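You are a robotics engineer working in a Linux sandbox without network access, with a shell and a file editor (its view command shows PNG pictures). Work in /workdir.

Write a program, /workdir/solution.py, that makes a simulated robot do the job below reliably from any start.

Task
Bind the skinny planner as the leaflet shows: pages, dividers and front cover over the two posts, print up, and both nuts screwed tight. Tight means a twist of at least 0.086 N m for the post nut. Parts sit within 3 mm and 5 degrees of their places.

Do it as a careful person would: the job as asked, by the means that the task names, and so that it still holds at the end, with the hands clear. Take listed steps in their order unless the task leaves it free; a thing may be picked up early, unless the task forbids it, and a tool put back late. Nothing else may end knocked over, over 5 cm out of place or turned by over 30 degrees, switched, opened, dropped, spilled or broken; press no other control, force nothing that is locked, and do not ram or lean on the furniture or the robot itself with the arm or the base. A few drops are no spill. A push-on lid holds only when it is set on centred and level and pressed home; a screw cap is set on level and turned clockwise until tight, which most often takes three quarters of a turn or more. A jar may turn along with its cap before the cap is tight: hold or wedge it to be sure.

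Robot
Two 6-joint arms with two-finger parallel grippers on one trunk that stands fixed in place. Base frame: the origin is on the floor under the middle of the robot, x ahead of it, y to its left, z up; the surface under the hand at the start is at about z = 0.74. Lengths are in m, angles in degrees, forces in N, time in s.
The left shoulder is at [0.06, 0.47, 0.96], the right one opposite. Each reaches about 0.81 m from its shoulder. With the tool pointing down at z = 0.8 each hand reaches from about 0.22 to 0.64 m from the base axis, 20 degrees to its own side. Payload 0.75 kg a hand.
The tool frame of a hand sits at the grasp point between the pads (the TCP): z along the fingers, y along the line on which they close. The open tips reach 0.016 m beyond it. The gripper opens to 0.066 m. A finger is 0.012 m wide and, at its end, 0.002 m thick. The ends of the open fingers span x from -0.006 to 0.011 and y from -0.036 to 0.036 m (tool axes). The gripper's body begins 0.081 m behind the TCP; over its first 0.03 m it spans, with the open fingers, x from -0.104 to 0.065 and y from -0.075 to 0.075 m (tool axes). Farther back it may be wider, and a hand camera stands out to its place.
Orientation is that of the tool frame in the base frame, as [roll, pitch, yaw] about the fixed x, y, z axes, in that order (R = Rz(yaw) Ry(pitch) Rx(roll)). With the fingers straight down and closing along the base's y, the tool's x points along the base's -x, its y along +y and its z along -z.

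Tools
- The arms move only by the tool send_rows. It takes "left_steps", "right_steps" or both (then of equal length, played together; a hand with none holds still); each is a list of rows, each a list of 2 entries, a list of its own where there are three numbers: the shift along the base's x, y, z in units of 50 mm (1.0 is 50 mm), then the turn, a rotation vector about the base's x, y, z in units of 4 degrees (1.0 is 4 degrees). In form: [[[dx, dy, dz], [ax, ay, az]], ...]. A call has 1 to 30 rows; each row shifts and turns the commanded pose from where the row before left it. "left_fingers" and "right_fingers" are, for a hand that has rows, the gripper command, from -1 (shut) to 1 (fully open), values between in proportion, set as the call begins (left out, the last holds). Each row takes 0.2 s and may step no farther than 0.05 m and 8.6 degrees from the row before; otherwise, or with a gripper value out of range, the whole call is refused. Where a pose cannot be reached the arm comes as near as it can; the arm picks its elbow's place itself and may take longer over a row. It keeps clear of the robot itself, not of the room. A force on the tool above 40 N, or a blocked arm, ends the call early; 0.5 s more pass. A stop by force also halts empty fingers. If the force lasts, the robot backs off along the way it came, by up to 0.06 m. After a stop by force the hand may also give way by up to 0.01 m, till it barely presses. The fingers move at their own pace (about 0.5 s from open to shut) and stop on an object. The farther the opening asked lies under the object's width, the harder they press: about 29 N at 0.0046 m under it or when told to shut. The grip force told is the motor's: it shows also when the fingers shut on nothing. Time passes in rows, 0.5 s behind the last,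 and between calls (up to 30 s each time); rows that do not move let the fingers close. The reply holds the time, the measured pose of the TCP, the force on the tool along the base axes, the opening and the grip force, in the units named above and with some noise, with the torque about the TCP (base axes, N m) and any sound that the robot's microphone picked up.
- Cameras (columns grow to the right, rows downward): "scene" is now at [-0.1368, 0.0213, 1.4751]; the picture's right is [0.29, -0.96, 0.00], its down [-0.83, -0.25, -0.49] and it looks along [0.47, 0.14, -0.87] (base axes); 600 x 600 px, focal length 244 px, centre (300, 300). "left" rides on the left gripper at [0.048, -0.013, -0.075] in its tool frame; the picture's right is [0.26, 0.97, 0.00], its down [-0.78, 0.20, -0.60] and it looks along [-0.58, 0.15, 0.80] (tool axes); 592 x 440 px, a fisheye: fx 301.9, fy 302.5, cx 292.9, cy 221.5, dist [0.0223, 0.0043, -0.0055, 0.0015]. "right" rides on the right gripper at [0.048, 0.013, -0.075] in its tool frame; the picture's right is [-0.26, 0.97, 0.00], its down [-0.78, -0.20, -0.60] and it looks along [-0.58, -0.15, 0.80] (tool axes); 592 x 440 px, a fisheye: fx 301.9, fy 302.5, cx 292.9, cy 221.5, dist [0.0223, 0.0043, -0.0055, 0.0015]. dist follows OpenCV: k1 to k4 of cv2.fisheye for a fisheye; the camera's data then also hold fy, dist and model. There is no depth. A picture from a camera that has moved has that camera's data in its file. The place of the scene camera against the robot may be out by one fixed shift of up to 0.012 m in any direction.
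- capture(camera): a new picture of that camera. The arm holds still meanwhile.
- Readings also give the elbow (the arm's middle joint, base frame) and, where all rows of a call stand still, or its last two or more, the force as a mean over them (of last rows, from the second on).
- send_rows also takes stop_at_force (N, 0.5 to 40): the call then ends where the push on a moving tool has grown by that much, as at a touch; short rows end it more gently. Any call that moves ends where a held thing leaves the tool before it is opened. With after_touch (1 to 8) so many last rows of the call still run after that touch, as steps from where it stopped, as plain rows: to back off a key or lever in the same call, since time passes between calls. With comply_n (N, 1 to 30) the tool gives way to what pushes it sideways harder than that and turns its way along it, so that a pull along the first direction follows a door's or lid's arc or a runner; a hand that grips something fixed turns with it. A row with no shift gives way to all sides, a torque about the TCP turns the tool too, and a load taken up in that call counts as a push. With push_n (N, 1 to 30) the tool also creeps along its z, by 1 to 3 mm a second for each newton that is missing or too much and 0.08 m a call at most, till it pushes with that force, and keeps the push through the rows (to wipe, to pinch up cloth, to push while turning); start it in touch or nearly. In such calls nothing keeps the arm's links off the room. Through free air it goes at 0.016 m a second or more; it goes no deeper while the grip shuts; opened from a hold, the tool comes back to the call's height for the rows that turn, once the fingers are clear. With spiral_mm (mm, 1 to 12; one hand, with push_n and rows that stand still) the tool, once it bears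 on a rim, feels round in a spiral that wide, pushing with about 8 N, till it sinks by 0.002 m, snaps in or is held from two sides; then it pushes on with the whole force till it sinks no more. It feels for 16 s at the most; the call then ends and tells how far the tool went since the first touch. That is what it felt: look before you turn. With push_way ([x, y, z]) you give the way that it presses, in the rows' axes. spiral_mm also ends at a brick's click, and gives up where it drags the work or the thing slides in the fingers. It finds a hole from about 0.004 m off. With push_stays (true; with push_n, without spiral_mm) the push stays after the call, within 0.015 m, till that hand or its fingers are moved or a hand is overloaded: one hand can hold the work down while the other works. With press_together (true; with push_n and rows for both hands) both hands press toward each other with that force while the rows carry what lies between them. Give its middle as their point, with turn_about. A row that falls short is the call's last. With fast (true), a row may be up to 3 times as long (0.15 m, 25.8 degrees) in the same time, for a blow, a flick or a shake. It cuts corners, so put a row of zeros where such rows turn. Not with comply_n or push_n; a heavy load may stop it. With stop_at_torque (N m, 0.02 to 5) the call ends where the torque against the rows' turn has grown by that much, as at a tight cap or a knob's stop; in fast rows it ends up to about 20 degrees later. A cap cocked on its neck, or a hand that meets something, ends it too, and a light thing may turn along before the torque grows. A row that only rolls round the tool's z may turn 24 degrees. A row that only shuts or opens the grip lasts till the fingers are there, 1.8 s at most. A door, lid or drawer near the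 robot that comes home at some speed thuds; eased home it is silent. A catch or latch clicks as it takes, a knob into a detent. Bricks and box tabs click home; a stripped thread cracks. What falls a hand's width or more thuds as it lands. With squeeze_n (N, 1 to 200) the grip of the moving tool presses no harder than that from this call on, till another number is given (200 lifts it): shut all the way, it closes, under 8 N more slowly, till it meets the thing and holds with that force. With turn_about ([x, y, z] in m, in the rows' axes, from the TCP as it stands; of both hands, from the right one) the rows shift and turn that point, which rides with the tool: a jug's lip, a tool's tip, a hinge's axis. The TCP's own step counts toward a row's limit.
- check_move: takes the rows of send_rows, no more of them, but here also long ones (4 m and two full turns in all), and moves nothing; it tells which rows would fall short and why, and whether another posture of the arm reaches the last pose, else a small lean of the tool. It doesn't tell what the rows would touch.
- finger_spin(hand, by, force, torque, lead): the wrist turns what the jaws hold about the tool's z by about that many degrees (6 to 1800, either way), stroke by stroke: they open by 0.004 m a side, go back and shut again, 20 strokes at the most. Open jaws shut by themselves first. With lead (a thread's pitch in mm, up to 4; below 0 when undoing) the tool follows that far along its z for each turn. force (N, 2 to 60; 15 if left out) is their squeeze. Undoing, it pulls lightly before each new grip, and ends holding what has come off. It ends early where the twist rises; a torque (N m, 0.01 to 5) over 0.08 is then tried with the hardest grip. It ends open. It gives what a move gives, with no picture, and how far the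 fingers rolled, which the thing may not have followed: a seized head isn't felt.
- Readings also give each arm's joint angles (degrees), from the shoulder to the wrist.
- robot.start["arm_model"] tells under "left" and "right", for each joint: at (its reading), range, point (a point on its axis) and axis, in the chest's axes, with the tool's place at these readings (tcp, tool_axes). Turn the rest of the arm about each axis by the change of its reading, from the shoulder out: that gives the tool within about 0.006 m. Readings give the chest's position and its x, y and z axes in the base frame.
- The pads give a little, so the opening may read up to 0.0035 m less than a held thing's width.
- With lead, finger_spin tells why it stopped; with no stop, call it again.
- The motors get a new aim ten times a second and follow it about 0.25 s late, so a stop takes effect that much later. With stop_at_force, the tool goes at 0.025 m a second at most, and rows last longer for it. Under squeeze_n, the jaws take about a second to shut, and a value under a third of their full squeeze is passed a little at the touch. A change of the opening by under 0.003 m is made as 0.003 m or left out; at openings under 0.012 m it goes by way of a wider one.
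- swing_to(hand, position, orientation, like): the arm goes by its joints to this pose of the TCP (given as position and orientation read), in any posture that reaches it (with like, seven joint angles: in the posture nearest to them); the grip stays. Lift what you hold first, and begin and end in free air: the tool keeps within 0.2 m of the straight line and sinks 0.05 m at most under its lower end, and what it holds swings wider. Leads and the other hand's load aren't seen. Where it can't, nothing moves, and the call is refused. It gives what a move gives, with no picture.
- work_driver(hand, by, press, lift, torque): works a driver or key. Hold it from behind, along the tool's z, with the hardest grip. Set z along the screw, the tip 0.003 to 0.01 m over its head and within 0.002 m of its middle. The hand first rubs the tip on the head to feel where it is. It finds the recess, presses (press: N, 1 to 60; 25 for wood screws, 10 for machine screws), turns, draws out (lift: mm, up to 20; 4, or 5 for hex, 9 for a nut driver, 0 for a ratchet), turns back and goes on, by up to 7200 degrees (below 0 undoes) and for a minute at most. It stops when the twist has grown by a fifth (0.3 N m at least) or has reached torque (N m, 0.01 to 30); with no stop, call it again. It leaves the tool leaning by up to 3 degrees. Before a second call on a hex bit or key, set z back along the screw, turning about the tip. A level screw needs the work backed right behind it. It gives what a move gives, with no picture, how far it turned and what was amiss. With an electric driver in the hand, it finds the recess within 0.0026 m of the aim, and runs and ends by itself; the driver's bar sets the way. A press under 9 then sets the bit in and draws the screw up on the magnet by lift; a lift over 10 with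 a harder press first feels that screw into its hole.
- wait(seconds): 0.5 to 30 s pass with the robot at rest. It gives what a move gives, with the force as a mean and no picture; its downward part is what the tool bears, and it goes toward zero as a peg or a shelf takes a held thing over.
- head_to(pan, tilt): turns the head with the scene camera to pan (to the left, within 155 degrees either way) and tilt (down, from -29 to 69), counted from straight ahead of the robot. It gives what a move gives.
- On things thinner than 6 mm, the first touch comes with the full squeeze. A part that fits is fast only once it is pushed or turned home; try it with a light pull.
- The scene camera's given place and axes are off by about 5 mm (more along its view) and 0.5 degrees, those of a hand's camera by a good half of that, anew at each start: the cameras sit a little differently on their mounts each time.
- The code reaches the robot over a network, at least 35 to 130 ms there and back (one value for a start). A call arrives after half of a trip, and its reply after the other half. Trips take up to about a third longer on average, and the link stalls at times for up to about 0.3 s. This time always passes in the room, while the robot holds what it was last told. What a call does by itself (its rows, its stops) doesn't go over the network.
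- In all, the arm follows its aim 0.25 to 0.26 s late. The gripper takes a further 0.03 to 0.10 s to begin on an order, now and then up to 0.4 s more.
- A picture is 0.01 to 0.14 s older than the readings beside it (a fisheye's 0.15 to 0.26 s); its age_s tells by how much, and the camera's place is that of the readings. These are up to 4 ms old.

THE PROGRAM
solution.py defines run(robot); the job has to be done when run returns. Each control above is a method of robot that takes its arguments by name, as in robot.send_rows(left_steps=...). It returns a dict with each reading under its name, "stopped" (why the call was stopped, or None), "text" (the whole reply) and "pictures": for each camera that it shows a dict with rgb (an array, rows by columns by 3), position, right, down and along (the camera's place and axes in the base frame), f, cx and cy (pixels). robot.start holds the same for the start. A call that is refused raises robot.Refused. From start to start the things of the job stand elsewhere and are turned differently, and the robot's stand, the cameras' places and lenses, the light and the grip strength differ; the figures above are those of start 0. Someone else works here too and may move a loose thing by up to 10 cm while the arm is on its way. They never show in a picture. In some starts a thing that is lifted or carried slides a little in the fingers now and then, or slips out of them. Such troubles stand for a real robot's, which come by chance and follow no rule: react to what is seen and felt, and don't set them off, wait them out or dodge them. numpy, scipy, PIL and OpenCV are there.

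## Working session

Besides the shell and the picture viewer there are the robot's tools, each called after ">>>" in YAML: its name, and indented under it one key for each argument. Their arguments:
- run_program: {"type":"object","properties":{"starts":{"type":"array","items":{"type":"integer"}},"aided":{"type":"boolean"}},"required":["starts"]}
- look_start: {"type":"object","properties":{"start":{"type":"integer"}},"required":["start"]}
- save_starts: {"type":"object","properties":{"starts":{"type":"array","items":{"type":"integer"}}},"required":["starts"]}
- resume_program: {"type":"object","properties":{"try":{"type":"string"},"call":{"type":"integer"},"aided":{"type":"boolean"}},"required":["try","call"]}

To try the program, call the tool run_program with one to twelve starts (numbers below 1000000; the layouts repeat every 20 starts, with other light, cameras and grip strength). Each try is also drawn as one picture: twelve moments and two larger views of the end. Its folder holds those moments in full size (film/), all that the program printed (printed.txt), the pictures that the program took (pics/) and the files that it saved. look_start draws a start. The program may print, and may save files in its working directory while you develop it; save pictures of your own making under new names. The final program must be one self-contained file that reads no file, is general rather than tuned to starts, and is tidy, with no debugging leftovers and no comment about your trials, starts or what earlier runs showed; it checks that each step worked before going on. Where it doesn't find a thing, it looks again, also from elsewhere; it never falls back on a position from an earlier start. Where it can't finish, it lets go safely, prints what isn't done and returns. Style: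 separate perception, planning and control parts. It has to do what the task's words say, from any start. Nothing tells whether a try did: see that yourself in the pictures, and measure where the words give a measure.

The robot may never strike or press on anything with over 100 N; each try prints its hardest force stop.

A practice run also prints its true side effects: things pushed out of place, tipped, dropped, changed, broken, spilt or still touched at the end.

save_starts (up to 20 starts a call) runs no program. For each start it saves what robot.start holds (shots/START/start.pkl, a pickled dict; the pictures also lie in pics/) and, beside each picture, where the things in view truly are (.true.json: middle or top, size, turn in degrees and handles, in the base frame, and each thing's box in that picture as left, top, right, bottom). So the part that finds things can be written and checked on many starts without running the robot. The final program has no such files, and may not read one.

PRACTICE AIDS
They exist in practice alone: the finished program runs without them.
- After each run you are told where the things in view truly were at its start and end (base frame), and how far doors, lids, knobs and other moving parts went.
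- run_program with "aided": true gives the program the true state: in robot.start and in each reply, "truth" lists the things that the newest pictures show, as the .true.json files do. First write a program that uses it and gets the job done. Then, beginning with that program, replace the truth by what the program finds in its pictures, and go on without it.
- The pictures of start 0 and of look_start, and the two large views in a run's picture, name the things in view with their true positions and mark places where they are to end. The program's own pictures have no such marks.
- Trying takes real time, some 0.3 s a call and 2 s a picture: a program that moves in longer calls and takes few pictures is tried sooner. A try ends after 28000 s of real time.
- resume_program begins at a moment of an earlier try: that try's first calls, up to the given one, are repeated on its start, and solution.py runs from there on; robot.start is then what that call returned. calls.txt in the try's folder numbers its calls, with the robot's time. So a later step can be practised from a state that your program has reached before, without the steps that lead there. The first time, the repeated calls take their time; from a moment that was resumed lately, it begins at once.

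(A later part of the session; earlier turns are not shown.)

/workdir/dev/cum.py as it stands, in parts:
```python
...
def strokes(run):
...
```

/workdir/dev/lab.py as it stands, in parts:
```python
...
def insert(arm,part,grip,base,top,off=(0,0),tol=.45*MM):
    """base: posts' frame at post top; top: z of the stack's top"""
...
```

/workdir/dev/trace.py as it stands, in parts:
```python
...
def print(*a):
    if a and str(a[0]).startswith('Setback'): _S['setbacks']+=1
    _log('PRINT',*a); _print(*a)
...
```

```bash
cd /workdir && cat dev/cum.py dev/stops.py dev/sw.py dev/tv.sh dev/trace.py; ls runs | tail -20; ls runs/023_start200 | head
```

```text
"""cum.py RUN... : true cumulative nut angle past 2160 per B stroke, with force, torque, swing"""
import sys,re,numpy as np
def strokes(run):
    L=open('/workdir/runs/%s/trace.txt'%run).read().split('\n'); post=None; bb=None; S={}; pend=0; rows=[]
    for l in L:
        b=' '.join(l.split()[3:])
        m=re.match(r'> fit_nut (\d)',b)
        if m: post=int(m.group(1))
        m=re.search(r'= turn_nut (-?\d+)/(\d+) t(\S+) p(\d+) (\w+) left (-?\d+)(.*)',b)
        if m:
            if m.group(4)=='10' and m.group(2)=='270': S[post]=dict(cum=0,rel=None,pend=0,rows=[],first=True)
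            s=S[post]; s['pend']+=int(m.group(1))
            F=re.findall(r'F\[\S+ \S+ (\S+)\] T(\S+)',m.group(7))
            s['rows'].append(dict(turn=int(m.group(1)),ang=int(m.group(2)),t=float(m.group(3)),p=int(m.group(4)),stop=m.group(5),L=int(m.group(6)),F0=float(F[0][0]) if F else 0,F=float(F[-1][0]) if F else 0,T=float(F[-1][1]) if F else 0,cum=None,b0=bb,b1=None))
        if b.startswith('TRUE'):
            m=re.search(r'backcove\((-?\d+),(-?\d+),\d+\|(-?\d+)',b)
            if m: bb=tuple(map(int,m.groups()))
            if post in S and S[post]['rows'] and m:
                s=S[post]; r=s['rows'][-1]
                if r['b1'] is None: r['b1']=bb
                a=np.radians(bb[2]); R=np.array([[np.cos(a),-np.sin(a)],[np.sin(a),np.cos(a)]]); P=np.array(bb[:2])+R@[(-36,36)[post],18.3]
                for x,y,z,w in re.findall(r'postnut\((-?\d+),(-?\d+),(\d+)\|(-?\d+)',b):
                    if np.hypot(int(x)-P[0],int(y)-P[1])<6 and r['cum'] is None:
                        rel=int(w)-bb[2]
                        if s['rel'] is None: s['cum']=s['pend']
                        else:
                            d=s['rel']-rel; e=s['pend']-(0 if r['b0'] is None else 0); s['cum']+=e+20-((e+20-d)%360)
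                        s['rel']=rel; s['pend']=0; r['cum']=s['cum']
    return S
if __name__=='__main__':
  ph={'pre':[],'mid':[],'end':[]}
  for run in sys.argv[1:]:
    for post,s in strokes(run).items():
        R=[r for r in s['rows'] if r['ang']==30]; C=[r['cum'] for r in R if r['cum'] is not None]
        if not C: continue
        print(run[9:],post,' '.join('?' if r['cum'] is None else str(r['cum']-2160) for r in R))
        for r in R:
            if r['cum'] is not None and r['stop']=='free': ph['pre' if r['cum']<2155 else 'end' if post==1 and r['cum']>max(C)-4 and r['cum']>2360 else 'mid'].append((r['T'],r['F']))
  for k,v in ph.items(): v=np.array(v); print(k,len(v),'T %.3f+-%.3f'%(v[:,0].mean(),v[:,0].std()),'F %.1f'%v[:,1].mean())
import sys; sys.path.insert(0,'dev')
from cum import *
for run in sys.argv[1:]:
    for post,s in strokes(run).items():
        R=[r for r in s['rows'] if r['ang']<=60 and r['p']>0]
        if not R: continue
        print(run[9:],post,' '.join('%s%s%s/%d'%('?' if r['cum'] is None else r['cum']-2160, {.09:'a',.12:'b',.15:'c'}.get(r['t'],'_'),'!%d'%r['turn'] if r['stop']=='STOP' else '',r['F0']*0+r['T']*100) for r in R))
import sys; sys.path.insert(0,'dev')
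from cum import *
def P(b,post):
    a=np.radians(b[2]); return np.array(b[:2])+np.array([[np.cos(a),-np.sin(a)],[np.sin(a),np.cos(a)]])@[(-36,36)[post],18.3]
for run in sys.argv[1:]:
    for post,s in strokes(run).items():
        R=[r for r in s['rows'] if r['ang']>30 and r['b0'] and r['b1']]
        print(run[9:],post,'y%d'%R[0]['b0'][2],' '.join('%d(%d,%d)F%d'%((r['b1'][2]-r['b0'][2]+180)%360-180,*np.round(P(r['b1'],post)-P(r['b0'],post)),r['F']) for r in R))
#!/bin/bash
# tv.sh RUN from to : compact trace view
sed -n "${2:-1},${3:-9999}p" /workdir/runs/$1/trace.txt | sed -e 's/ F\[[^]]*\]//; s/ c[0-9]* */ /; s/|0\.0 0\.0 /|/g; s/|-0\.0 -*0\.0 /|/g; s/|0\.0 -0\.0 /|/g; s/ -> None//; s/  */ /g; s/hold<0.0 0.0 0.0|0.0>/hold0/' | cut -c1-${4:-200}
import pickle as _pickle, time as _time, traceback as _tb
cv2.setNumThreads(1)
np.set_printoptions(precision=1,suppress=True,linewidth=220)
class _Abort(BaseException): pass
_CAP_T,_CAP_S=2200,9
_S={'setbacks':0,'t':0.,'pic':0,'depth':0,'call':0,'truth':[]}
_out=None
def _log(*a):
    _out.write('%6.1f c%-4d p%-3d '%(_S['t'],_S['call'],_S['pic'])+'  '*_S['depth']+' '.join(str(x) for x in a)+'\n'); _out.flush()
def _sh(x):
    if isinstance(x,np.ndarray) and x.shape==(4,4):
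        if x[2,2]<0: return 'T'+_sh(x@DOWN)
        return '<%.1f %.1f %.1f|%.1f %.1f %.1f>'%(*(x[:3,3]*1e3),*Rotation.from_matrix(x[:3,:3]).as_euler('xyz',degrees=True))
    if isinstance(x,Part): return x.name
    if isinstance(x,Arm): return x.hand
    if isinstance(x,Fit): return 'fit %.2f %s'%(x.support,_sh(x.place))
    if isinstance(x,Leg): return 'leg %.1f %s hold%s %s->%s %s'%(x.cost,x.arm.hand,_sh(x.hold),_sh(x.start),_sh(x.end),'last' if x.onward is None else 'relay')
    if isinstance(x,Stroke): return '.'
    if isinstance(x,(list,tuple)) and len(x)>6: return '[%d]'%len(x)
    if isinstance(x,(list,tuple)): return '['+', '.join(_sh(y) for y in x)+']'
    if isinstance(x,(float,np.floating)): return '%.4g'%x
    if isinstance(x,(Picture,Binder,np.ndarray,Landmark)) or callable(x): return '.'
    return str(x)
def _wrap(owner,name,enter=False,extra=None,quiet=False):
    f=owner[name] if isinstance(owner,dict) else getattr(owner,name)
    def g(*a,**k):
        args=' '.join(s for s in map(_sh,a) if s!='.')
        if enter: _log('>',name,args)
        _S['depth']+=enter; t=_time.process_time()
        try: r=f(*a,**k)
        except Exception as e: _S['depth']-=enter; _log('!',name,type(e).__name__,e); raise
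        _S['depth']-=enter; t=_time.process_time()-t
        if quiet and not r: return r
        if not enter or r is not None or extra: _log('=',name,'' if enter else args,'->',_sh(r),extra(*a) if extra else '','(%.0fs cpu)'%t if t>2 and not enter else '')
        return r
    if isinstance(owner,dict): owner[name]=g
    else: setattr(owner,name,g)
def _st(b,*a):
    A=b.arm; r=A.reply
    return 'tool%s w%.1f F%s'%(_sh(A.tool),A.opening*1e3,r[A.hand+'_wrist_force'])+(' grip'+_sh(b.load.grip) if b.load else '')
for _n in ('sight_sheet','sight_held','sight_posts','sight_nuts','spot_sheets','spot_nuts','spot_tray','sight_stack'): _wrap(globals(),_n)
for _n in ('bind_sheet','fit_nut','survey','find','thread_sheet','set_nut','has_nut','run_down','tighten','make_room','put_down','press_home','overview'): _wrap(Binder,_n,True)
_wrap(Binder,'calibrate',True,lambda b,p:'err %s mount %s miss %.2f'%(b.arm.model.errors[:12]/DEG,b.arm.model.errors[12:15]*1e3,b.arm.model.worst_miss(b.arm.model.landmarks[-1])*1e3))
for _n in ('pick','look_with_load','lower_and_let_go'): _wrap(Binder,_n,False,_st)
for _n in ('choose_leg',): _wrap(Binder,_n)
_wrap(Binder,'note_if_bound',quiet=True)
_fn=Binder.face_nut
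def _face_nut(b,post,stroke):
    _S['all']=True
    try: _fn(b,post,stroke)
    finally: _S['all']=False
    _log('= face_nut nut in tool',(inverse(b.arm.tool)@b.nut_place(post))[:3,3]*1e3,'z %.1f'%(b.arm.tool[2,3]*1e3),'planner',_sh(b.bench.planner))
Binder.face_nut=_face_nut
_tn=Binder.turn_nut
def _turn_nut(b,post,stroke,*a):
    A=b.arm; send=A.send; left=b.bench.thread_left[post]; o=[]
    def spy(aims,**k):
        if 'stop_at_torque' in k: o.append('z%.1f w%.1f F%s T%.2f'%(A.tool[2,3]*1e3,A.opening*1e3,A.reply[A.hand+'_wrist_force'],A.reply[A.hand+'_wrist_torque'][2]))
        r=send(aims,**k)
        if 'stop_at_torque' in k: o.append('-> z%.1f w%.1f F%s T%.2f'%(A.tool[2,3]*1e3,A.opening*1e3,A.reply[A.hand+'_wrist_force'],A.reply[A.hand+'_wrist_torque'][2]))
        return r
    A.send=spy; r='ERR'
    try: r=_tn(b,post,stroke,*a); return r
    finally:
        del A.send
        _log('= turn_nut %d/%d t%.3f p%d %s left %d'%((left-b.bench.thread_left[post])/DEG,stroke.angle/DEG+.01,stroke.torque,stroke.press,{True:'STOP',False:'free'}.get(r,r),b.bench.thread_left[post]/DEG),' '.join(o).replace(', ',' '))
Binder.turn_nut=_turn_nut
_wrap(globals(),'sight_round_post')
_wrap(Arm,'wiggle',False,lambda A:'z%.1f'%(A.tool[2,3]*1e3))
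_wrap(Arm,'set_on',False,lambda A,goal,p:'err %s'%(difference(A.tool,goal)*[1e3,1e3,1e3,57,57,57]))
_print=print
def print(*a):
    if a and str(a[0]).startswith('Setback'): _S['setbacks']+=1
    _log('PRINT',*a); _print(*a)
def _truth(T):
    out=[]
    for t in T:
        n=t['name']
        if not any(w in n for w in ('cover','block','divider','nut','tray','leaflet')): continue
        same=[u for u in _S['truth'] if u['name']==n]
        u=min(same,key=lambda u:np.linalg.norm(np.subtract(u['centre'],t['centre']))) if same else None
        d=np.linalg.norm(np.subtract(u['centre'],t['centre'])) if u else 9
        if u is None or (n=='post nut' and len(same)<2 and d>.1): _S['truth'].append(dict(t)); new=True
        else:
            new=d>.0025 or abs((u['yaw']-t['yaw']+180)%360-180)>2 or abs(u['tilt']-t['tilt'])>2 or (_S.get('all') and (n=='back cover' or (n=='post nut' and t['centre'][2]>.765)))
            if new: u.update(t)
        if new: out.append('%s(%d,%d,%d|%d,t%d)'%(''.join(w[:4] for w in n.split()[:2]),*np.round(np.array(t['centre'])*1e3),t['yaw']+90,t['tilt']))
    if out: _log('TRUE',' '.join(out))
class Recorder:
    def __init__(s,robot):
        s._r=robot; s.start=robot.start; s.Refused=robot.Refused; s._f=open('log.pkl','wb'); s._put('start',{},robot.start)
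    def _put(s,name,k,r):
        if isinstance(r,dict) and name!='start' and r.get('pictures'):
            r=dict(r,pictures={c:{k_:v for k_,v in p.items() if k_!='rgb'} for c,p in r['pictures'].items()})
        _pickle.dump((name,k,r),s._f); s._f.flush()
    def __getattr__(s,name):
        def call(**k):
            _S['call']+=1
            if _S['t']>_CAP_T or _S['setbacks']>_CAP_S: raise _Abort('cap')
            try: r=getattr(s._r,name)(**k)
            except s.Refused as e: s._put(name,k,'Refused '+str(e)); _log('REFUSED',name,e); raise
            s._put(name,k,r); _S['t']=r.get('time',_S['t']); _S['pic']+=name=='capture'
            if name=='capture': _truth(r.get('truth',[]))
            odd=[l for l in r['text'].split('\n') if not l.startswith(('left','right','chest','head','time','truth','taken','every row','stops so far'))]
            if odd and 'torque grew' not in odd[0]: _log('NOTE',name,' / '.join(odd)[:260])
            return r
        return call
_run=run
def run(robot):
    global _out
    _out=open('trace.txt','w')
    try: _run(Recorder(robot))
    except _Abort: _log('ABORTED by dev cap'); print('ABORTED by dev cap')
    except Exception: _log(_tb.format_exc()); raise
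    _log('end cpu %.0f'%_time.process_time())
022_start210
022_start214
022_start217
022_start219
022_start301
022_start318
022_start7
022_start9
023_start200
023_start210
023_start214
023_start219
023_start401
023_start404
023_start406
023_start408
023_start411
023_start412
023_start413
023_start417
calls.txt
film
film.png
log.pkl
pics
printed.txt
solution.py
trace.txt
```

```bash
cd /workdir && cat > dev/fin.py <<'EOF'
"""fin.py RUN... : B strokes per post: cum angle past 2160, kind, stop, torque"""
import sys; sys.path.insert(0,'dev')
from cum import *
for run in sys.argv[1:]:
    for post,s in strokes(run).items():
        R=[r for r in s['rows'] if r['ang']<=60 and r['p']>12]
        A=[r for r in s['rows'] if not(r['ang']<=60 and r['p']>12)]
        sw=lambda r:(r['b1'][2]-r['b0'][2]+180)%360-180 if r['b0'] and r['b1'] else 0
        if not R: continue
        print(run[9:],post,'swA',sum(map(sw,A)),'swB',sum(map(sw,R)),'|',' '.join('%s%s%s/%d'%('?' if r['cum'] is None else r['cum']-2160, {.15:'',.11:'f',.4:'F'}.get(r['t'],'_'),'!' if r['stop']=='STOP' else '',r['T']*100) for r in R))
EOF
python dev/fin.py $(ls runs | grep ^023)
```

```text
200 0 swA -17 swB -67 | -42/21 9/22 61/26 114/19 167/26 218/14 246f/18 261f!/-21 262f!/-20 262F/24 262F/33 262F/31 263F/21 262F/30
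200 1 swA -7 swB -61 | -61/8 -26/11 12!/-18 65/13 117/28 170/28 199f/19 224f/24 250f/28 272f!/-23 278f!/-23 298F/34 313F/37
210 0 swA -1 swB -38 | -54/32 -12/19 41/24 94/28 141/28 195/13 222f/27 233f/30 243f/20 241f!/-12 243f/21 243f!/-17 241F/26 241F/27 241F/22
210 1 swA -5 swB -16 | -69/25 -17/20 37/30 90/19 135/28 164f/26 193f/21 223f/15 252f/13 282f/22 291f/16 291f/30 291f/23 291f/13 291f!/-21 291f!/-22 291F/16 290F/21
214 0 swA -13 swB -34 | -39/17 13/31 59/20 110/23 163/32 202/36 232f/28 256f/33 265f/33 266f!/-16 265f!/-28 266F/16 266F/35
214 1 swA 44 swB -78 | -97/19 -59/17 -29/15 19!/-18 65/26 117/27 146f/26 174f/21 201f/23 224f/28 250f!/-3 256f!/-19 274F/32 275F/31 273F/34
219 0 swA -11 swB -25 | -51/15 2/19 54/13 107/15 161/5 213/28 235f/28 256f!/0 255f!/-12 256f!/-19 256F/25 257F/18
219 1 swA -33 swB -81 | -58/11 -24/18 -7/11 19!/-31 72!/2 122/17 170/27 192f/26 198f!/-14 226f/15 236f!/-22 264F/16 294F/19
404 0 swA -11 swB -18 | -69!/-15 -22!/-13 25!/-15 69/24 122/27 169!/-16 195f/21 223f/31 241f!/2 241f!/-15 241f!/-18 241F/33 242F/11
404 1 swA 1 swB -41 | -63/16 -18/22 18/15 52/22 101/32 115!/-24 133!/-23 182/21 189f!/-21 196f!/-22 220F/24 248F/19
406 0 swA -16 swB -20 | -50/6 5/33 58/24 110/25 159/13 215/16 243f/25 258f/24 257f!/-17 258f!/-13 258F/2 258F/15
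406 1 swA -14 swB -48 | -53/8 -8/5 33/14 81/26 129/21 182/19 209f/25 214f!/-19 242f/18 248f!/-19 277F/12 289F/33
408 0 swA -13 swB -12 | -56/25 -6/21 46/10 99/8 151/17 199/12 227f/26 248f/18 248f/19 248f!/-14 248f/17 248f!/-27 248F/24 248F/35
408 1 swA 53 swB -90 | -110/25 -61/23 -7/15 47/17 98/10 148/7 177f/17 205f/8 232f/21 252f/21 252f/18 252f!/-10 253f!/-17 252F/18 253F/16 253F/25 252F/41
411 0 swA -19 swB -52 | -65/23 -29/15 19/17 56/16 107/23 141/14 157f/23 185f/24 209f/27 238f/31 263f/28 269f!/-28 271f!/-25 270F/21 270F/21
411 1 swA -7 swB -22 | -57/26 -4/27 40/30 93/9 144/22 188/11 217f/21 246f/11 274f/25 279f!/-28 299f!/-27 300F/25 300F/17
412 0 swA -9 swB -23 | -63/28 -10/24 43/24 76!/-24 116/18 170!/1 192f/28 214f!/-26 242f/14 245f/10 245f/21 243f!/-15 245F/28 243F/21
412 1 swA 29 swB -93 | -76/28 -22/18 18/21 65/14 108/24 158/14 185f/21 209f/25 233f/23 244f!/-13 269f/24 283f!/-10 283F/27 284F/21 284F/33 284F/30 283F/44
413 0 swA -4 swB -45 | -47/33 5/35 45!/-20 98/27 149/31 193/24 220f!/-21 250f/26 260f/25 259f/24 259f!/-28 259F/36 259F/38 259F/47 259F/39
413 1 swA -1 swB -22 | -56/27 -4/27 49/28 100/32 152/30 203/36 232f/28 261f/33 290f/20 295f!/-16 299f/35 298f/28 298f/21 297f!/-16 298F/24 299F/28 298F/17
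417 0 swA -9 swB -50 | -64!/-19 -13/26 39/23 92/26 144/18 196/25 225f/19 254f/12 284f/14 313f/17 333f!/-10 343f!/-12 344F/21 345F/25 344F/36
417 1 swA -7 swB -97 | -61/22 -13/31 42/27 95/20 147/19 198/19 228f/25 258f/17 267f!/-23 294f/17 292f!/-19 293F/16 294F/18 293F/17 292F/25 294F/20 293F/28
```

```bash
cd /workdir && cat > dev/fin2.py <<'EOF'
"""fin2.py RUN... : fine strokes per post: cum angle past 2160 [count], turn"""
import sys; sys.path.insert(0,'dev')
from cum import *
for run in sys.argv[1:]:
    for post,s in strokes(run).items():
        R=[r for r in s['rows'] if r['ang']<=30 and r['p']>12]
        if not R: continue
        print(run[9:],post,'p%d'%R[-1]['p'],' '.join('%s%s%s[%d]'%('?' if r['cum'] is None else r['cum']-2160, {.15:'',.11:'f',.4:'F'}.get(r['t'],'_'),'!%d'%r['turn'] if r['stop']=='STOP' else '',-r['L']) for r in R))
EOF
python dev/fin2.py $(ls runs | grep ^023)
```

```text
200 0 p25 246f[248] 261f!22[271] 262f!4[275] 262F[306] 262F[318] 262F[325] 263F[341] 262F[370]
200 1 p22 199f[218] 224f[245] 250f[266] 272f!22[286] 278f!8[294] 298F[324] 313F[353]
210 0 p19 222f[253] 233f[281] 243f[311] 241f!11[322] 243f[354] 243f!23[374] 241F[397] 241F[422] 241F[438]
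210 1 p16 164f[211] 193f[241] 223f[270] 252f[300] 282f[329] 291f[359] 291f[388] 291f[417] 291f[446] 291f!8[453] 291f!7[460] 291F[490] 290F[519]
214 0 p16 232f[243] 256f[270] 265f[296] 266f!10[305] 265f!4[309] 266F[339] 266F[363]
214 1 p25 146f[214] 174f[243] 201f[272] 224f[301] 250f!30[329] 256f!5[332] 274F[362] 275F[391] 273F[407]
219 0 p19 235f[258] 256f!29[288] 255f!19[306] 256f!5[296] 256F[327] 257F[356]
219 1 p28 192f[217] 198f!6[214] 226f[245] 236f!10[253] 264F[283] 294F[312]
404 0 p19 195f[231] 223f[260] 241f!29[287] 241f!21[298] 241f!5[304] 241F[331] 242F[363]
404 1 p25 189f!6[231] 196f!9[241] 220F[271] 248F[300]
406 0 p16 243f[250] 258f[278] 257f!3[281] 258f!6[286] 258F[316] 258F[343]
406 1 p25 209f[218] 214f!6[222] 242f[250] 248f!7[256] 277F[285] 289F[314]
408 0 p16 227f[254] 248f[283] 248f[313] 248f!23[335] 248f[365] 248f!23[389] 248F[419] 248F[448]
408 1 p25 177f[251] 205f[279] 232f[308] 252f[333] 252f[359] 252f!14[360] 253f!15[369] 252F[396] 253F[410] 253F[426] 252F[450]
411 0 p19 157f[227] 185f[256] 209f[284] 238f[309] 263f[335] 269f!8[340] 271f!7[346] 270F[375] 270F[402]
411 1 p16 217f[239] 246f[268] 274f[296] 279f!10[306] 299f!25[332] 300F[361] 300F[385]
412 0 p16 192f[243] 214f!28[268] 242f[298] 245f[326] 245f[356] 243f!7[362] 245F[391] 243F[420]
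412 1 p25 185f[238] 209f[265] 233f[293] 244f!12[300] 269f[329] 283f!18[346] 283F[376] 284F[394] 284F[399] 284F[417] 283F[444]
413 0 p22 220f!30[244] 250f[274] 260f[304] 259f[334] 259f!7[340] 259F[371] 259F[386] 259F[403] 259F[430]
413 1 p19 232f[249] 261f[277] 290f[305] 295f!7[311] 299f[341] 298f[370] 298f[399] 297f!2[401] 298F[431] 299F[463] 298F[483]
417 0 p19 225f[239] 254f[270] 284f[299] 313f[327] 333f!19[344] 343f!18[363] 344F[392] 345F[396] 344F[417]
417 1 p28 228f[247] 258f[276] 267f!9[285] 294f[316] 292f!4[318] 293F[347] 294F[354] 293F[365] 292F[368] 294F[383] 293F[411]
```

View /workdir/runs/023_start417/film.png

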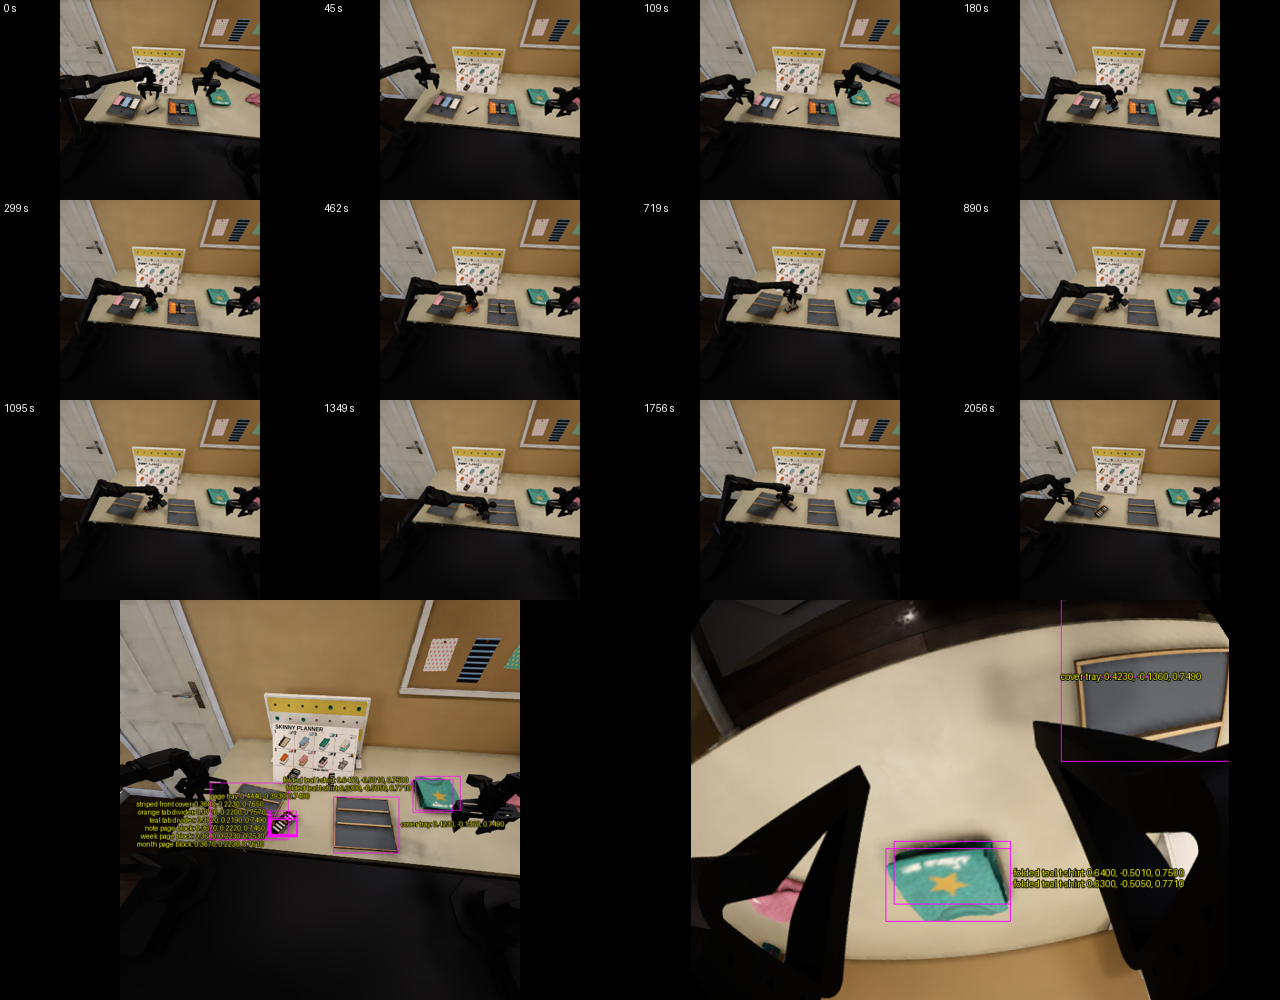

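```bash
cd /workdir && python dev/cum.py $(ls runs | grep ^023) | tail -3; ls runs/023_start417/film; grep -n "Setback\|^ *[0-9.]* c[0-9]* *p[0-9]* *> bind_sheet" runs/023_start401/trace.txt | cut -c1-150
```

```text
413 1 232 261 290 295 299 298 298 297 298 299 298
417 0 225 254 284 313 333 343 344 345 344
417 1 228 258 267 294 292 293 294 293 292 294 293
00_0s.png
01_45s.png
02_109s.png
03_180s.png
04_299s.png
05_462s.png
06_719s.png
07_890s.png
08_1095s.png
09_1349s.png
10_1756s.png
11_2056s.png
58: 107.1 c79   p33  > bind_sheet note pages
86: 188.3 c122  p45  > bind_sheet teal divider
108: 274.2 c164  p55      ! set_on Setback the left arm fell short (stopped in row 5 (left hand): the held thing left the tool; the commanded pose is 
109: 274.2 c164  p55    ! thread_sheet Setback the left arm fell short (stopped in row 5 (left hand): the held thing left the tool; the commanded pose
110: 274.2 c164  p55  ! bind_sheet Setback the left arm fell short (stopped in row 5 (left hand): the held thing left the tool; the commanded pose is 
111: 274.2 c164  p55  PRINT Setback: the left arm fell short (stopped in row 5 (left hand): the held thing left the tool; the commanded pose is now th
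112: 277.0 c166  p55  > bind_sheet teal divider
124: 334.3 c188  p63    ! pick Setback the fingers didn't get down round the teal divider
125: 334.3 c188  p63  ! bind_sheet Setback the fingers didn't get down round the teal divider
126: 334.3 c188  p63  PRINT Setback: the fingers didn't get down round the teal divider.
127: 338.9 c191  p63  > bind_sheet teal divider
139: 410.7 c217  p73    ! pick Setback the fingers didn't get down round the teal divider
140: 410.7 c217  p73  ! bind_sheet Setback the fingers didn't get down round the teal divider
141: 410.7 c217  p73  PRINT Setback: the fingers didn't get down round the teal divider.
142: 415.2 c220  p73  > bind_sheet teal divider
149: 464.5 c234  p76    ! pick Setback the fingers didn't get down round the teal divider
150: 464.5 c234  p76  ! bind_sheet Setback the fingers didn't get down round the teal divider
151: 464.5 c234  p76  PRINT Setback: the fingers didn't get down round the teal divider.
152: 469.1 c237  p76  > bind_sheet teal divider
161: 522.6 c257  p83    ! pick Setback the fingers didn't get down round the teal divider
162: 522.6 c257  p83  ! bind_sheet Setback the fingers didn't get down round the teal divider
163: 522.6 c257  p83  PRINT Setback: the fingers didn't get down round the teal divider.
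164: 527.1 c260  p83  > bind_sheet teal divider
203: 609.9 c305  p101 ! bind_sheet Setback the teal divider can't be found or reached
204: 609.9 c305  p101 PRINT Setback: the teal divider can't be found or reached.
205: 609.9 c305  p101 > bind_sheet teal divider
240: 673.6 c345  p118 ! bind_sheet Setback the teal divider can't be found or reached
241: 673.6 c345  p118 PRINT Setback: the teal divider can't be found or reached.
242: 673.6 c345  p118 > bind_sheet teal divider
277: 736.1 c382  p132 ! bind_sheet Setback the teal divider can't be found or reached
278: 736.1 c382  p132 PRINT Setback: the teal divider can't be found or reached.
279: 736.1 c382  p132 > bind_sheet teal divider
305: 817.7 c419  p145   ! pick Setback the fingers didn't get down round the teal divider
306: 817.7 c419  p145 ! bind_sheet Setback the fingers didn't get down round the teal divider
307: 817.7 c419  p145 PRINT Setback: the fingers didn't get down round the teal divider.
308: 822.3 c422  p145 > bind_sheet teal divider
315: 861.1 c434  p149   ! pick Setback the left arm can't reach [0.5 0.2 0.8]
316: 861.1 c434  p149 ! bind_sheet Setback the left arm can't reach [0.5 0.2 0.8]
317: 861.1 c434  p149 PRINT Setback: the left arm can't reach [0.5 0.2 0.8].Traceback (most recent call last):
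  File "/workdir/dev/cum.py", line 39, in <module>
    for k,v in ph.items(): v=np.array(v); print(k,len(v),'T %.3f+-%.3f'%(v[:,0].mean(),v[:,0].std()),'F %.1f'%v[:,1].mean())
                                                                         ~^^^^^
IndexError: too many indices for array: array is 1-dimensional, but 2 were indexed
```

```bash
cd /workdir && dev/tv.sh 023_start401 86 204 230
```

```text
 188.3 p45 > bind_sheet teal divider
 210.9 p45 = choose_leg teal divider <375.1 -115.9 761.0|3.6> <423.0 236.7 778.0|-144.1> [] -> leg 3.0 right hold0 <375.1 -115.9 761.0|3.6>-><277.0 52.2 759.0|0.0 -9.9 3.7> relay (16s cpu)
 214.7 p47 = sight_sheet teal divider <375.1 -115.9 761.0|3.6> -> fit 1.00 <374.3 -115.6 761.1|-0.2 -0.2 3.6> 
 224.2 p47 = pick teal divider leg 3.0 right hold0 <374.2 -115.5 761.0|3.6>-><277.0 52.2 759.0|0.0 -9.9 3.7> relay toolT<377.6 -114.6 816.1|-0.0 -0.1 3.9> w55.4 gripT<1.5 0.0 6.3|0.0> 
 226.8 p48 TRUE tealtab(288,45,810|3,t10)
 226.8 p49 = sight_held teal divider <275.4 50.6 810.7|-0.5 -9.9 4.2> -> fit 0.98 <275.1 50.1 810.7|-0.3 -9.6 4.0> 
 226.8 p49 = look_with_load -> . toolT<275.8 50.7 817.2|-0.5 -9.9 4.2> w55.4 gripT<1.8 0.5 6.2|-0.1 -0.2 0.2> 
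 226.8 p49 > put_down <277.0 52.2 759.0|0.0 -9.9 3.7>
 235.0 p49 = lower_and_let_go <277.0 52.2 759.0|0.0 -9.9 3.7> 0.001 toolT<279.4 51.7 824.3|0.2 -9.6 3.6> w65.9 
 239.5 p49 = choose_leg teal divider <277.0 52.2 759.0|0.0 -9.9 3.7> <423.0 236.7 778.0|-144.1> [<374.2 -115.5 761.0|3.6>] -> leg 0.3 left hold<0.0 0.0 0.0|180.0> <277.0 52.2 759.0|0.0 -9.9 3.7>-><423.0 236.7 778.0|-144.1> last 
 248.3 p50 TRUE tealtab(293,46,759|3,t10)
 248.3 p51 = sight_sheet teal divider <277.0 52.2 759.0|0.0 -9.9 3.7> -> fit 1.00 <274.0 40.2 758.4|0.0 -10.2 2.0> 
 248.3 p51 = choose_leg teal divider <274.0 40.2 758.4|0.0 -10.2 2.0> <423.0 236.7 778.0|-144.1> [<374.2 -115.5 761.0|3.6>] -> leg 0.3 left hold<0.0 0.0 0.0|180.0> <274.0 40.2 758.4|0.0 -10.2 2.0>-><423.0 236.7 778.0|-144.1> last 
 251.9 p53 = sight_sheet teal divider <274.0 40.2 758.4|0.0 -10.2 2.0> -> fit 1.00 <274.1 40.3 758.8|0.0 -10.2 2.0> 
 261.9 p53 = pick teal divider leg 0.3 left hold<0.0 0.0 0.0|180.0> <274.1 40.3 758.8|0.0 -10.2 2.0>-><423.0 236.7 778.0|-144.1> last toolT<271.3 39.3 824.5|0.6 10.1 -177.9> w55.4 gripT<-0.9 0.0 7.4|180.0> 
 261.9 p53 > thread_sheet 
 271.4 p54 TRUE tealtab(499,187,799|217,t1) orantab(377,48,759|0,t0)
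 271.4 p55 = sight_held teal divider <493.5 181.3 807.7|-0.4 0.2 -143.4> -> fit 0.93 <492.6 181.3 801.3|-0.5 0.3 -143.5> 
 271.4 p55 = look_with_load -> . toolT<494.2 181.8 815.1|0.4 -0.2 36.6> w55.4 gripT<-1.7 0.5 13.8|-0.1 0.2 -179.9> 
 271.4 p55 = sight_stack note pages <423.0 236.7 748.0|-144.1> -> fit 0.91 <422.3 236.3 748.5|-0.1 -0.0 -144.1> 
 271.4 p55 = sight_posts <422.3 236.4 775.0|-144.1> -> fit 0.94 <422.2 235.6 775.0|-144.7> 
 274.2 p55 NOTE send_rows stopped in row 5 (left hand): the held thing left the tool; the commanded pose is now the measured one
 274.2 p55 ! set_on Setback the left arm fell short (stopped in row 5 (left hand): the held thing left the tool; the commanded pose is now the measured one)
 274.2 p55 ! thread_sheet Setback the left arm fell short (stopped in row 5 (left hand): the held thing left the tool; the commanded pose is now the measured one)
 274.2 p55 ! bind_sheet Setback the left arm fell short (stopped in row 5 (left hand): the held thing left the tool; the commanded pose is now the measured one)
 274.2 p55 PRINT Setback: the left arm fell short (stopped in row 5 (left hand): the held thing left the tool; the commanded pose is now the measured one).
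 277.0 p55 > bind_sheet teal divider
 277.0 p55 > overview <421.3 235.8 778.0|-145.3>
 279.9 p56 TRUE tealtab(456,211,759|217,t40)
 279.9 p57 = overview -> . 
 279.9 p57 = spot_sheets teal divider 0.761 [0.2213, 0.6213, 0.03581, 0.4358] 0.55 True -> [] (3s cpu)
 285.6 p58 = spot_sheets teal divider 0.761 [0.12, 0.62, -0.45, 0.85] 0.55 True -> [<462.1 209.9 761.0|34.6>] (4s cpu)
 285.6 p58 > overview <462.1 209.9 761.0|34.6>
 292.3 p59 = overview -> . 
 292.3 p59 = spot_sheets teal divider 0.761 [0.2621, 0.6621, 0.009904, 0.4099] 0.55 True -> [<461.2 219.9 761.0|36.3>] (3s cpu)
 298.3 p61 = sight_sheet teal divider <461.2 219.9 761.0|36.3> -> fit 1.00 <450.5 204.8 760.4|-39.7 0.1 -143.9> (4s cpu)
 298.3 p61 = choose_leg teal divider <450.5 204.8 760.4|-39.7 0.1 -143.9> <422.3 236.4 778.0|-144.1> [] -> leg 6.7 left hold<0.0 0.0 0.0|0.0 30.0 0.0> <450.5 204.8 760.4|-39.7 0.1 -143.9>-><422.3 236.4 778.0|-144.1> last (17s cpu)
 327.3 p63 = sight_sheet teal divider <450.5 204.8 760.4|-39.7 0.1 -143.9> -> fit 0.98 <450.5 204.8 759.0|-39.8 0.1 -144.2> 
 334.3 p63 ! pick Setback the fingers didn't get down round the teal divider
 334.3 p63 ! bind_sheet Setback the fingers didn't get down round the teal divider
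 334.3 p63 PRINT Setback: the fingers didn't get down round the teal divider.
 338.9 p63 > bind_sheet teal divider
 338.9 p63 > overview <450.8 203.1 751.0|-144.1>
 345.6 p65 = overview -> . 
 345.6 p65 = spot_sheets teal divider 0.761 [0.2508, 0.6508, 0.003072, 0.4031] 0.55 True -> [<436.0 206.8 761.0|35.8>] (3s cpu)
 351.7 p67 = sight_sheet teal divider <436.0 206.8 761.0|35.8> (6s cpu)
 361.1 p68 = spot_sheets teal divider 0.761 [0.12, 0.62, -0.45, 0.85] 0.55 True -> [<461.7 210.2 761.0|36.7>] (4s cpu)
 361.1 p68 > overview <461.7 210.2 761.0|36.7>
 368.2 p69 = overview -> . 
 368.2 p69 = spot_sheets teal divider 0.761 [0.2617, 0.6617, 0.01016, 0.4102] 0.55 True -> [<461.1 220.0 761.0|36.5>] (3s cpu)
 374.2 p71 = sight_sheet teal divider <461.1 220.0 761.0|36.5> -> fit 1.00 <450.3 205.3 760.3|-40.2 0.1 -143.9> (4s cpu)
 374.2 p71 = choose_leg teal divider <450.3 205.3 760.3|-40.2 0.1 -143.9> <422.3 236.4 778.0|-144.1> [] -> leg 6.9 left hold<0.0 0.0 0.0|0.0 30.0 0.0> <450.3 205.3 760.3|-40.2 0.1 -143.9>-><422.3 236.4 778.0|-144.1> last (17s cpu)
 403.4 p73 = sight_sheet teal divider <450.3 205.3 760.3|-40.2 0.1 -143.9> -> fit 0.99 <450.3 205.2 759.3|-40.2 0.1 -144.2> 
 410.7 p73 ! pick Setback the fingers didn't get down round the teal divider
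 410.7 p73 ! bind_sheet Setback the fingers didn't get down round the teal divider
 410.7 p73 PRINT Setback: the fingers didn't get down round the teal divider.
 415.2 p73 > bind_sheet teal divider
 415.2 p73 > overview <449.3 203.2 778.0|-144.5>
 421.9 p74 = overview -> . 
 421.9 p74 = spot_sheets teal divider 0.761 [0.2493, 0.6493, 0.00323, 0.4032] 0.55 True -> [<435.0 207.5 761.0|35.9>, <460.5 221.5 761.0|36.2>] (3s cpu)
 428.1 p75 = sight_sheet teal divider <435.0 207.5 761.0|35.9> -> fit 1.00 <449.3 206.9 760.7|-41.5 0.2 -143.9> (4s cpu)
 428.1 p75 = choose_leg teal divider <449.3 206.9 760.7|-41.5 0.2 -143.9> <422.3 236.4 778.0|-144.1> [] -> leg 7.1 left hold<0.0 0.0 0.0|0.0 30.0 0.0> <449.3 206.9 760.7|-41.5 0.2 -143.9>-><422.3 236.4 778.0|-144.1> last (17s cpu)
 457.4 p76 = sight_sheet teal divider <449.3 206.9 760.7|-41.5 0.2 -143.9> -> fit 0.99 <449.4 206.3 759.9|-41.7 0.1 -144.2> 
 464.5 p76 ! pick Setback the fingers didn't get down round the teal divider
 464.5 p76 ! bind_sheet Setback the fingers didn't get down round the teal divider
 464.5 p76 PRINT Setback: the fingers didn't get down round the teal divider.
 469.1 p76 > bind_sheet teal divider
 469.1 p76 > overview <449.7 203.8 778.0|-144.6>
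 475.6 p77 TRUE tealtab(454,213,760|217,t43)
 475.6 p77 = overview -> . 
 475.6 p77 = spot_sheets teal divider 0.761 [0.2497, 0.6497, 0.003787, 0.4038] 0.55 True -> [<434.8 208.3 761.0|36.0>, <460.4 222.3 761.0|36.3>] (3s cpu)
 481.3 p79 = sight_sheet teal divider <434.8 208.3 761.0|36.0> (5s cpu)
 488.3 p81 = sight_sheet teal divider <460.4 222.3 761.0|36.3> -> fit 1.00 <448.9 207.6 761.4|-42.7 0.0 -143.9> (4s cpu)
 488.3 p81 = choose_leg teal divider <448.9 207.6 761.4|-42.7 0.0 -143.9> <422.3 236.4 778.0|-144.1> [] -> leg 7.3 left hold<0.0 0.0 0.0|0.0 30.0 0.0> <448.9 207.6 761.4|-42.7 0.0 -143.9>-><422.3 236.4 778.0|-144.1> last (15s cpu)
 515.4 p83 = sight_sheet teal divider <448.9 207.6 761.4|-42.7 0.0 -143.9> -> fit 0.99 <448.8 207.3 760.1|-42.9 0.1 -144.2> 
 522.6 p83 ! pick Setback the fingers didn't get down round the teal divider
 522.6 p83 ! bind_sheet Setback the fingers didn't get down round the teal divider
 522.6 p83 PRINT Setback: the fingers didn't get down round the teal divider.
 527.1 p83 > bind_sheet teal divider
 527.1 p83 > overview <449.7 204.6 778.0|-144.5>
 534.0 p84 = overview -> . 
 534.0 p84 = spot_sheets teal divider 0.761 [0.2497, 0.6497, 0.004639, 0.4046] 0.55 True -> [<444.9 214.8 761.0|-144.0>] (3s cpu)
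 539.9 p86 = sight_sheet teal divider <444.9 214.8 761.0|-144.0> (5s cpu)
 548.6 p87 = spot_sheets teal divider 0.761 [0.12, 0.62, -0.45, 0.85] 0.55 True -> [] (4s cpu)
 548.6 p87 > overview <340.0 250.0 0.0|0.0>
 554.8 p89 = overview -> . 
 554.8 p89 = spot_sheets teal divider 0.761 [0.14, 0.54, 0.05, 0.45] 0.55 True -> [] (3s cpu)
 554.8 p89 > overview <340.0 0.0 0.0|0.0>
 561.0 p91 = overview -> . 
 561.0 p91 = spot_tray [<354.9 -29.0 750.0|3.7>, <354.9 -29.0 750.0|-1.3>, <354.9 -29.0 750.0|8.7>, <354.9 -29.0 750.0|-6.3>, <354.9 -29.0 750.0|13.7>] -> <344.4 -45.4 750.0|2.1> 
 561.0 p91 = spot_sheets teal divider 0.761 [0.14, 0.54, -0.2, 0.2] 0.55 True -> [] 
 561.0 p91 > overview <340.0 500.0 0.0|0.0>
 567.9 p92 = overview -> . 
 567.9 p92 = spot_tray [<368.7 565.1 750.0|-7.7>, <368.7 565.1 750.0|-12.7>, <368.7 565.1 750.0|-2.7>, <368.7 565.1 750.0|-17.7>, <368.7 565.1 750.0|2.3>] -> <367.8 565.3 750.0|-7.8> 
 567.9 p92 = spot_sheets teal divider 0.761 [0.14, 0.54, 0.3, 0.7] 0.55 True -> [] 
 567.9 p92 > overview <340.0 -250.0 0.0|0.0>
 573.4 p94 = overview -> . 
 573.4 p94 = spot_sheets teal divider 0.761 [0.14, 0.54, -0.45, -0.05] 0.55 True -> [] (3s cpu)
 573.4 p94 > overview <340.0 700.0 0.0|0.0>
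 582.5 p96 = overview -> . 
 582.5 p96 = spot_tray [<367.8 565.3 750.0|-7.8>, <367.8 565.3 750.0|-12.8>, <367.8 565.3 750.0|-2.8>, <367.8 565.3 750.0|-17.8>, <367.8 565.3 750.0|2.2>] -> <371.2 565.9 750.0|-7.8> 
 582.5 p96 = spot_sheets teal divider 0.761 [0.14, 0.54, 0.5, 0.9] 0.55 True -> [] 
 582.5 p96 > overview <460.0 250.0 0.0|0.0>
 588.2 p97 = overview -> . 
 588.2 p97 = spot_sheets teal divider 0.761 [0.26, 0.66, 0.05, 0.45] 0.55 True -> [] (3s cpu)
 588.2 p97 > overview <460.0 0.0 0.0|0.0>
 588.2 p97 > overview <460.0 500.0 0.0|0.0>
 594.4 p98 = overview -> . 
 594.4 p98 = spot_tray [<371.2 565.9 750.0|-7.8>, <371.2 565.9 750.0|-12.8>, <371.2 565.9 750.0|-2.8>, <371.2 565.9 750.0|-17.8>, <371.2 565.9 750.0|2.2>] -> <367.5 565.2 750.0|-7.8> 
 594.4 p98 = spot_sheets teal divider 0.761 [0.26, 0.66, 0.3, 0.7] 0.55 True -> [] 
 594.4 p98 > overview <460.0 -250.0 0.0|0.0>
 600.5 p100 = overview -> . 
 600.5 p100 = spot_sheets teal divider 0.761 [0.26, 0.66, -0.45, -0.05] 0.55 True -> [] (3s cpu)
 600.5 p100 > overview <460.0 700.0 0.0|0.0>
 609.9 p101 = overview -> . 
 609.9 p101 = spot_tray [<367.5 565.2 750.0|-7.8>, <367.5 565.2 750.0|-12.8>, <367.5 565.2 750.0|-2.8>, <367.5 565.2 750.0|-17.8>, <367.5 565.2 750.0|2.2>] -> <370.5 565.2 750.0|-7.8> 
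 609.9 p101 = spot_sheets teal divider 0.761 [0.26, 0.66, 0.5, 0.9] 0.55 True -> [] 
 609.9 p101 ! bind_sheet Setback the teal divider can't be found or reached
 609.9 p101 PRINT Setback: the teal divider can't be found or reached.
```

```bash
cd /workdir && python dev/mont.py 023_start401 3 0.75 54 55 58 63 73 83
```

```text
(no output)
```

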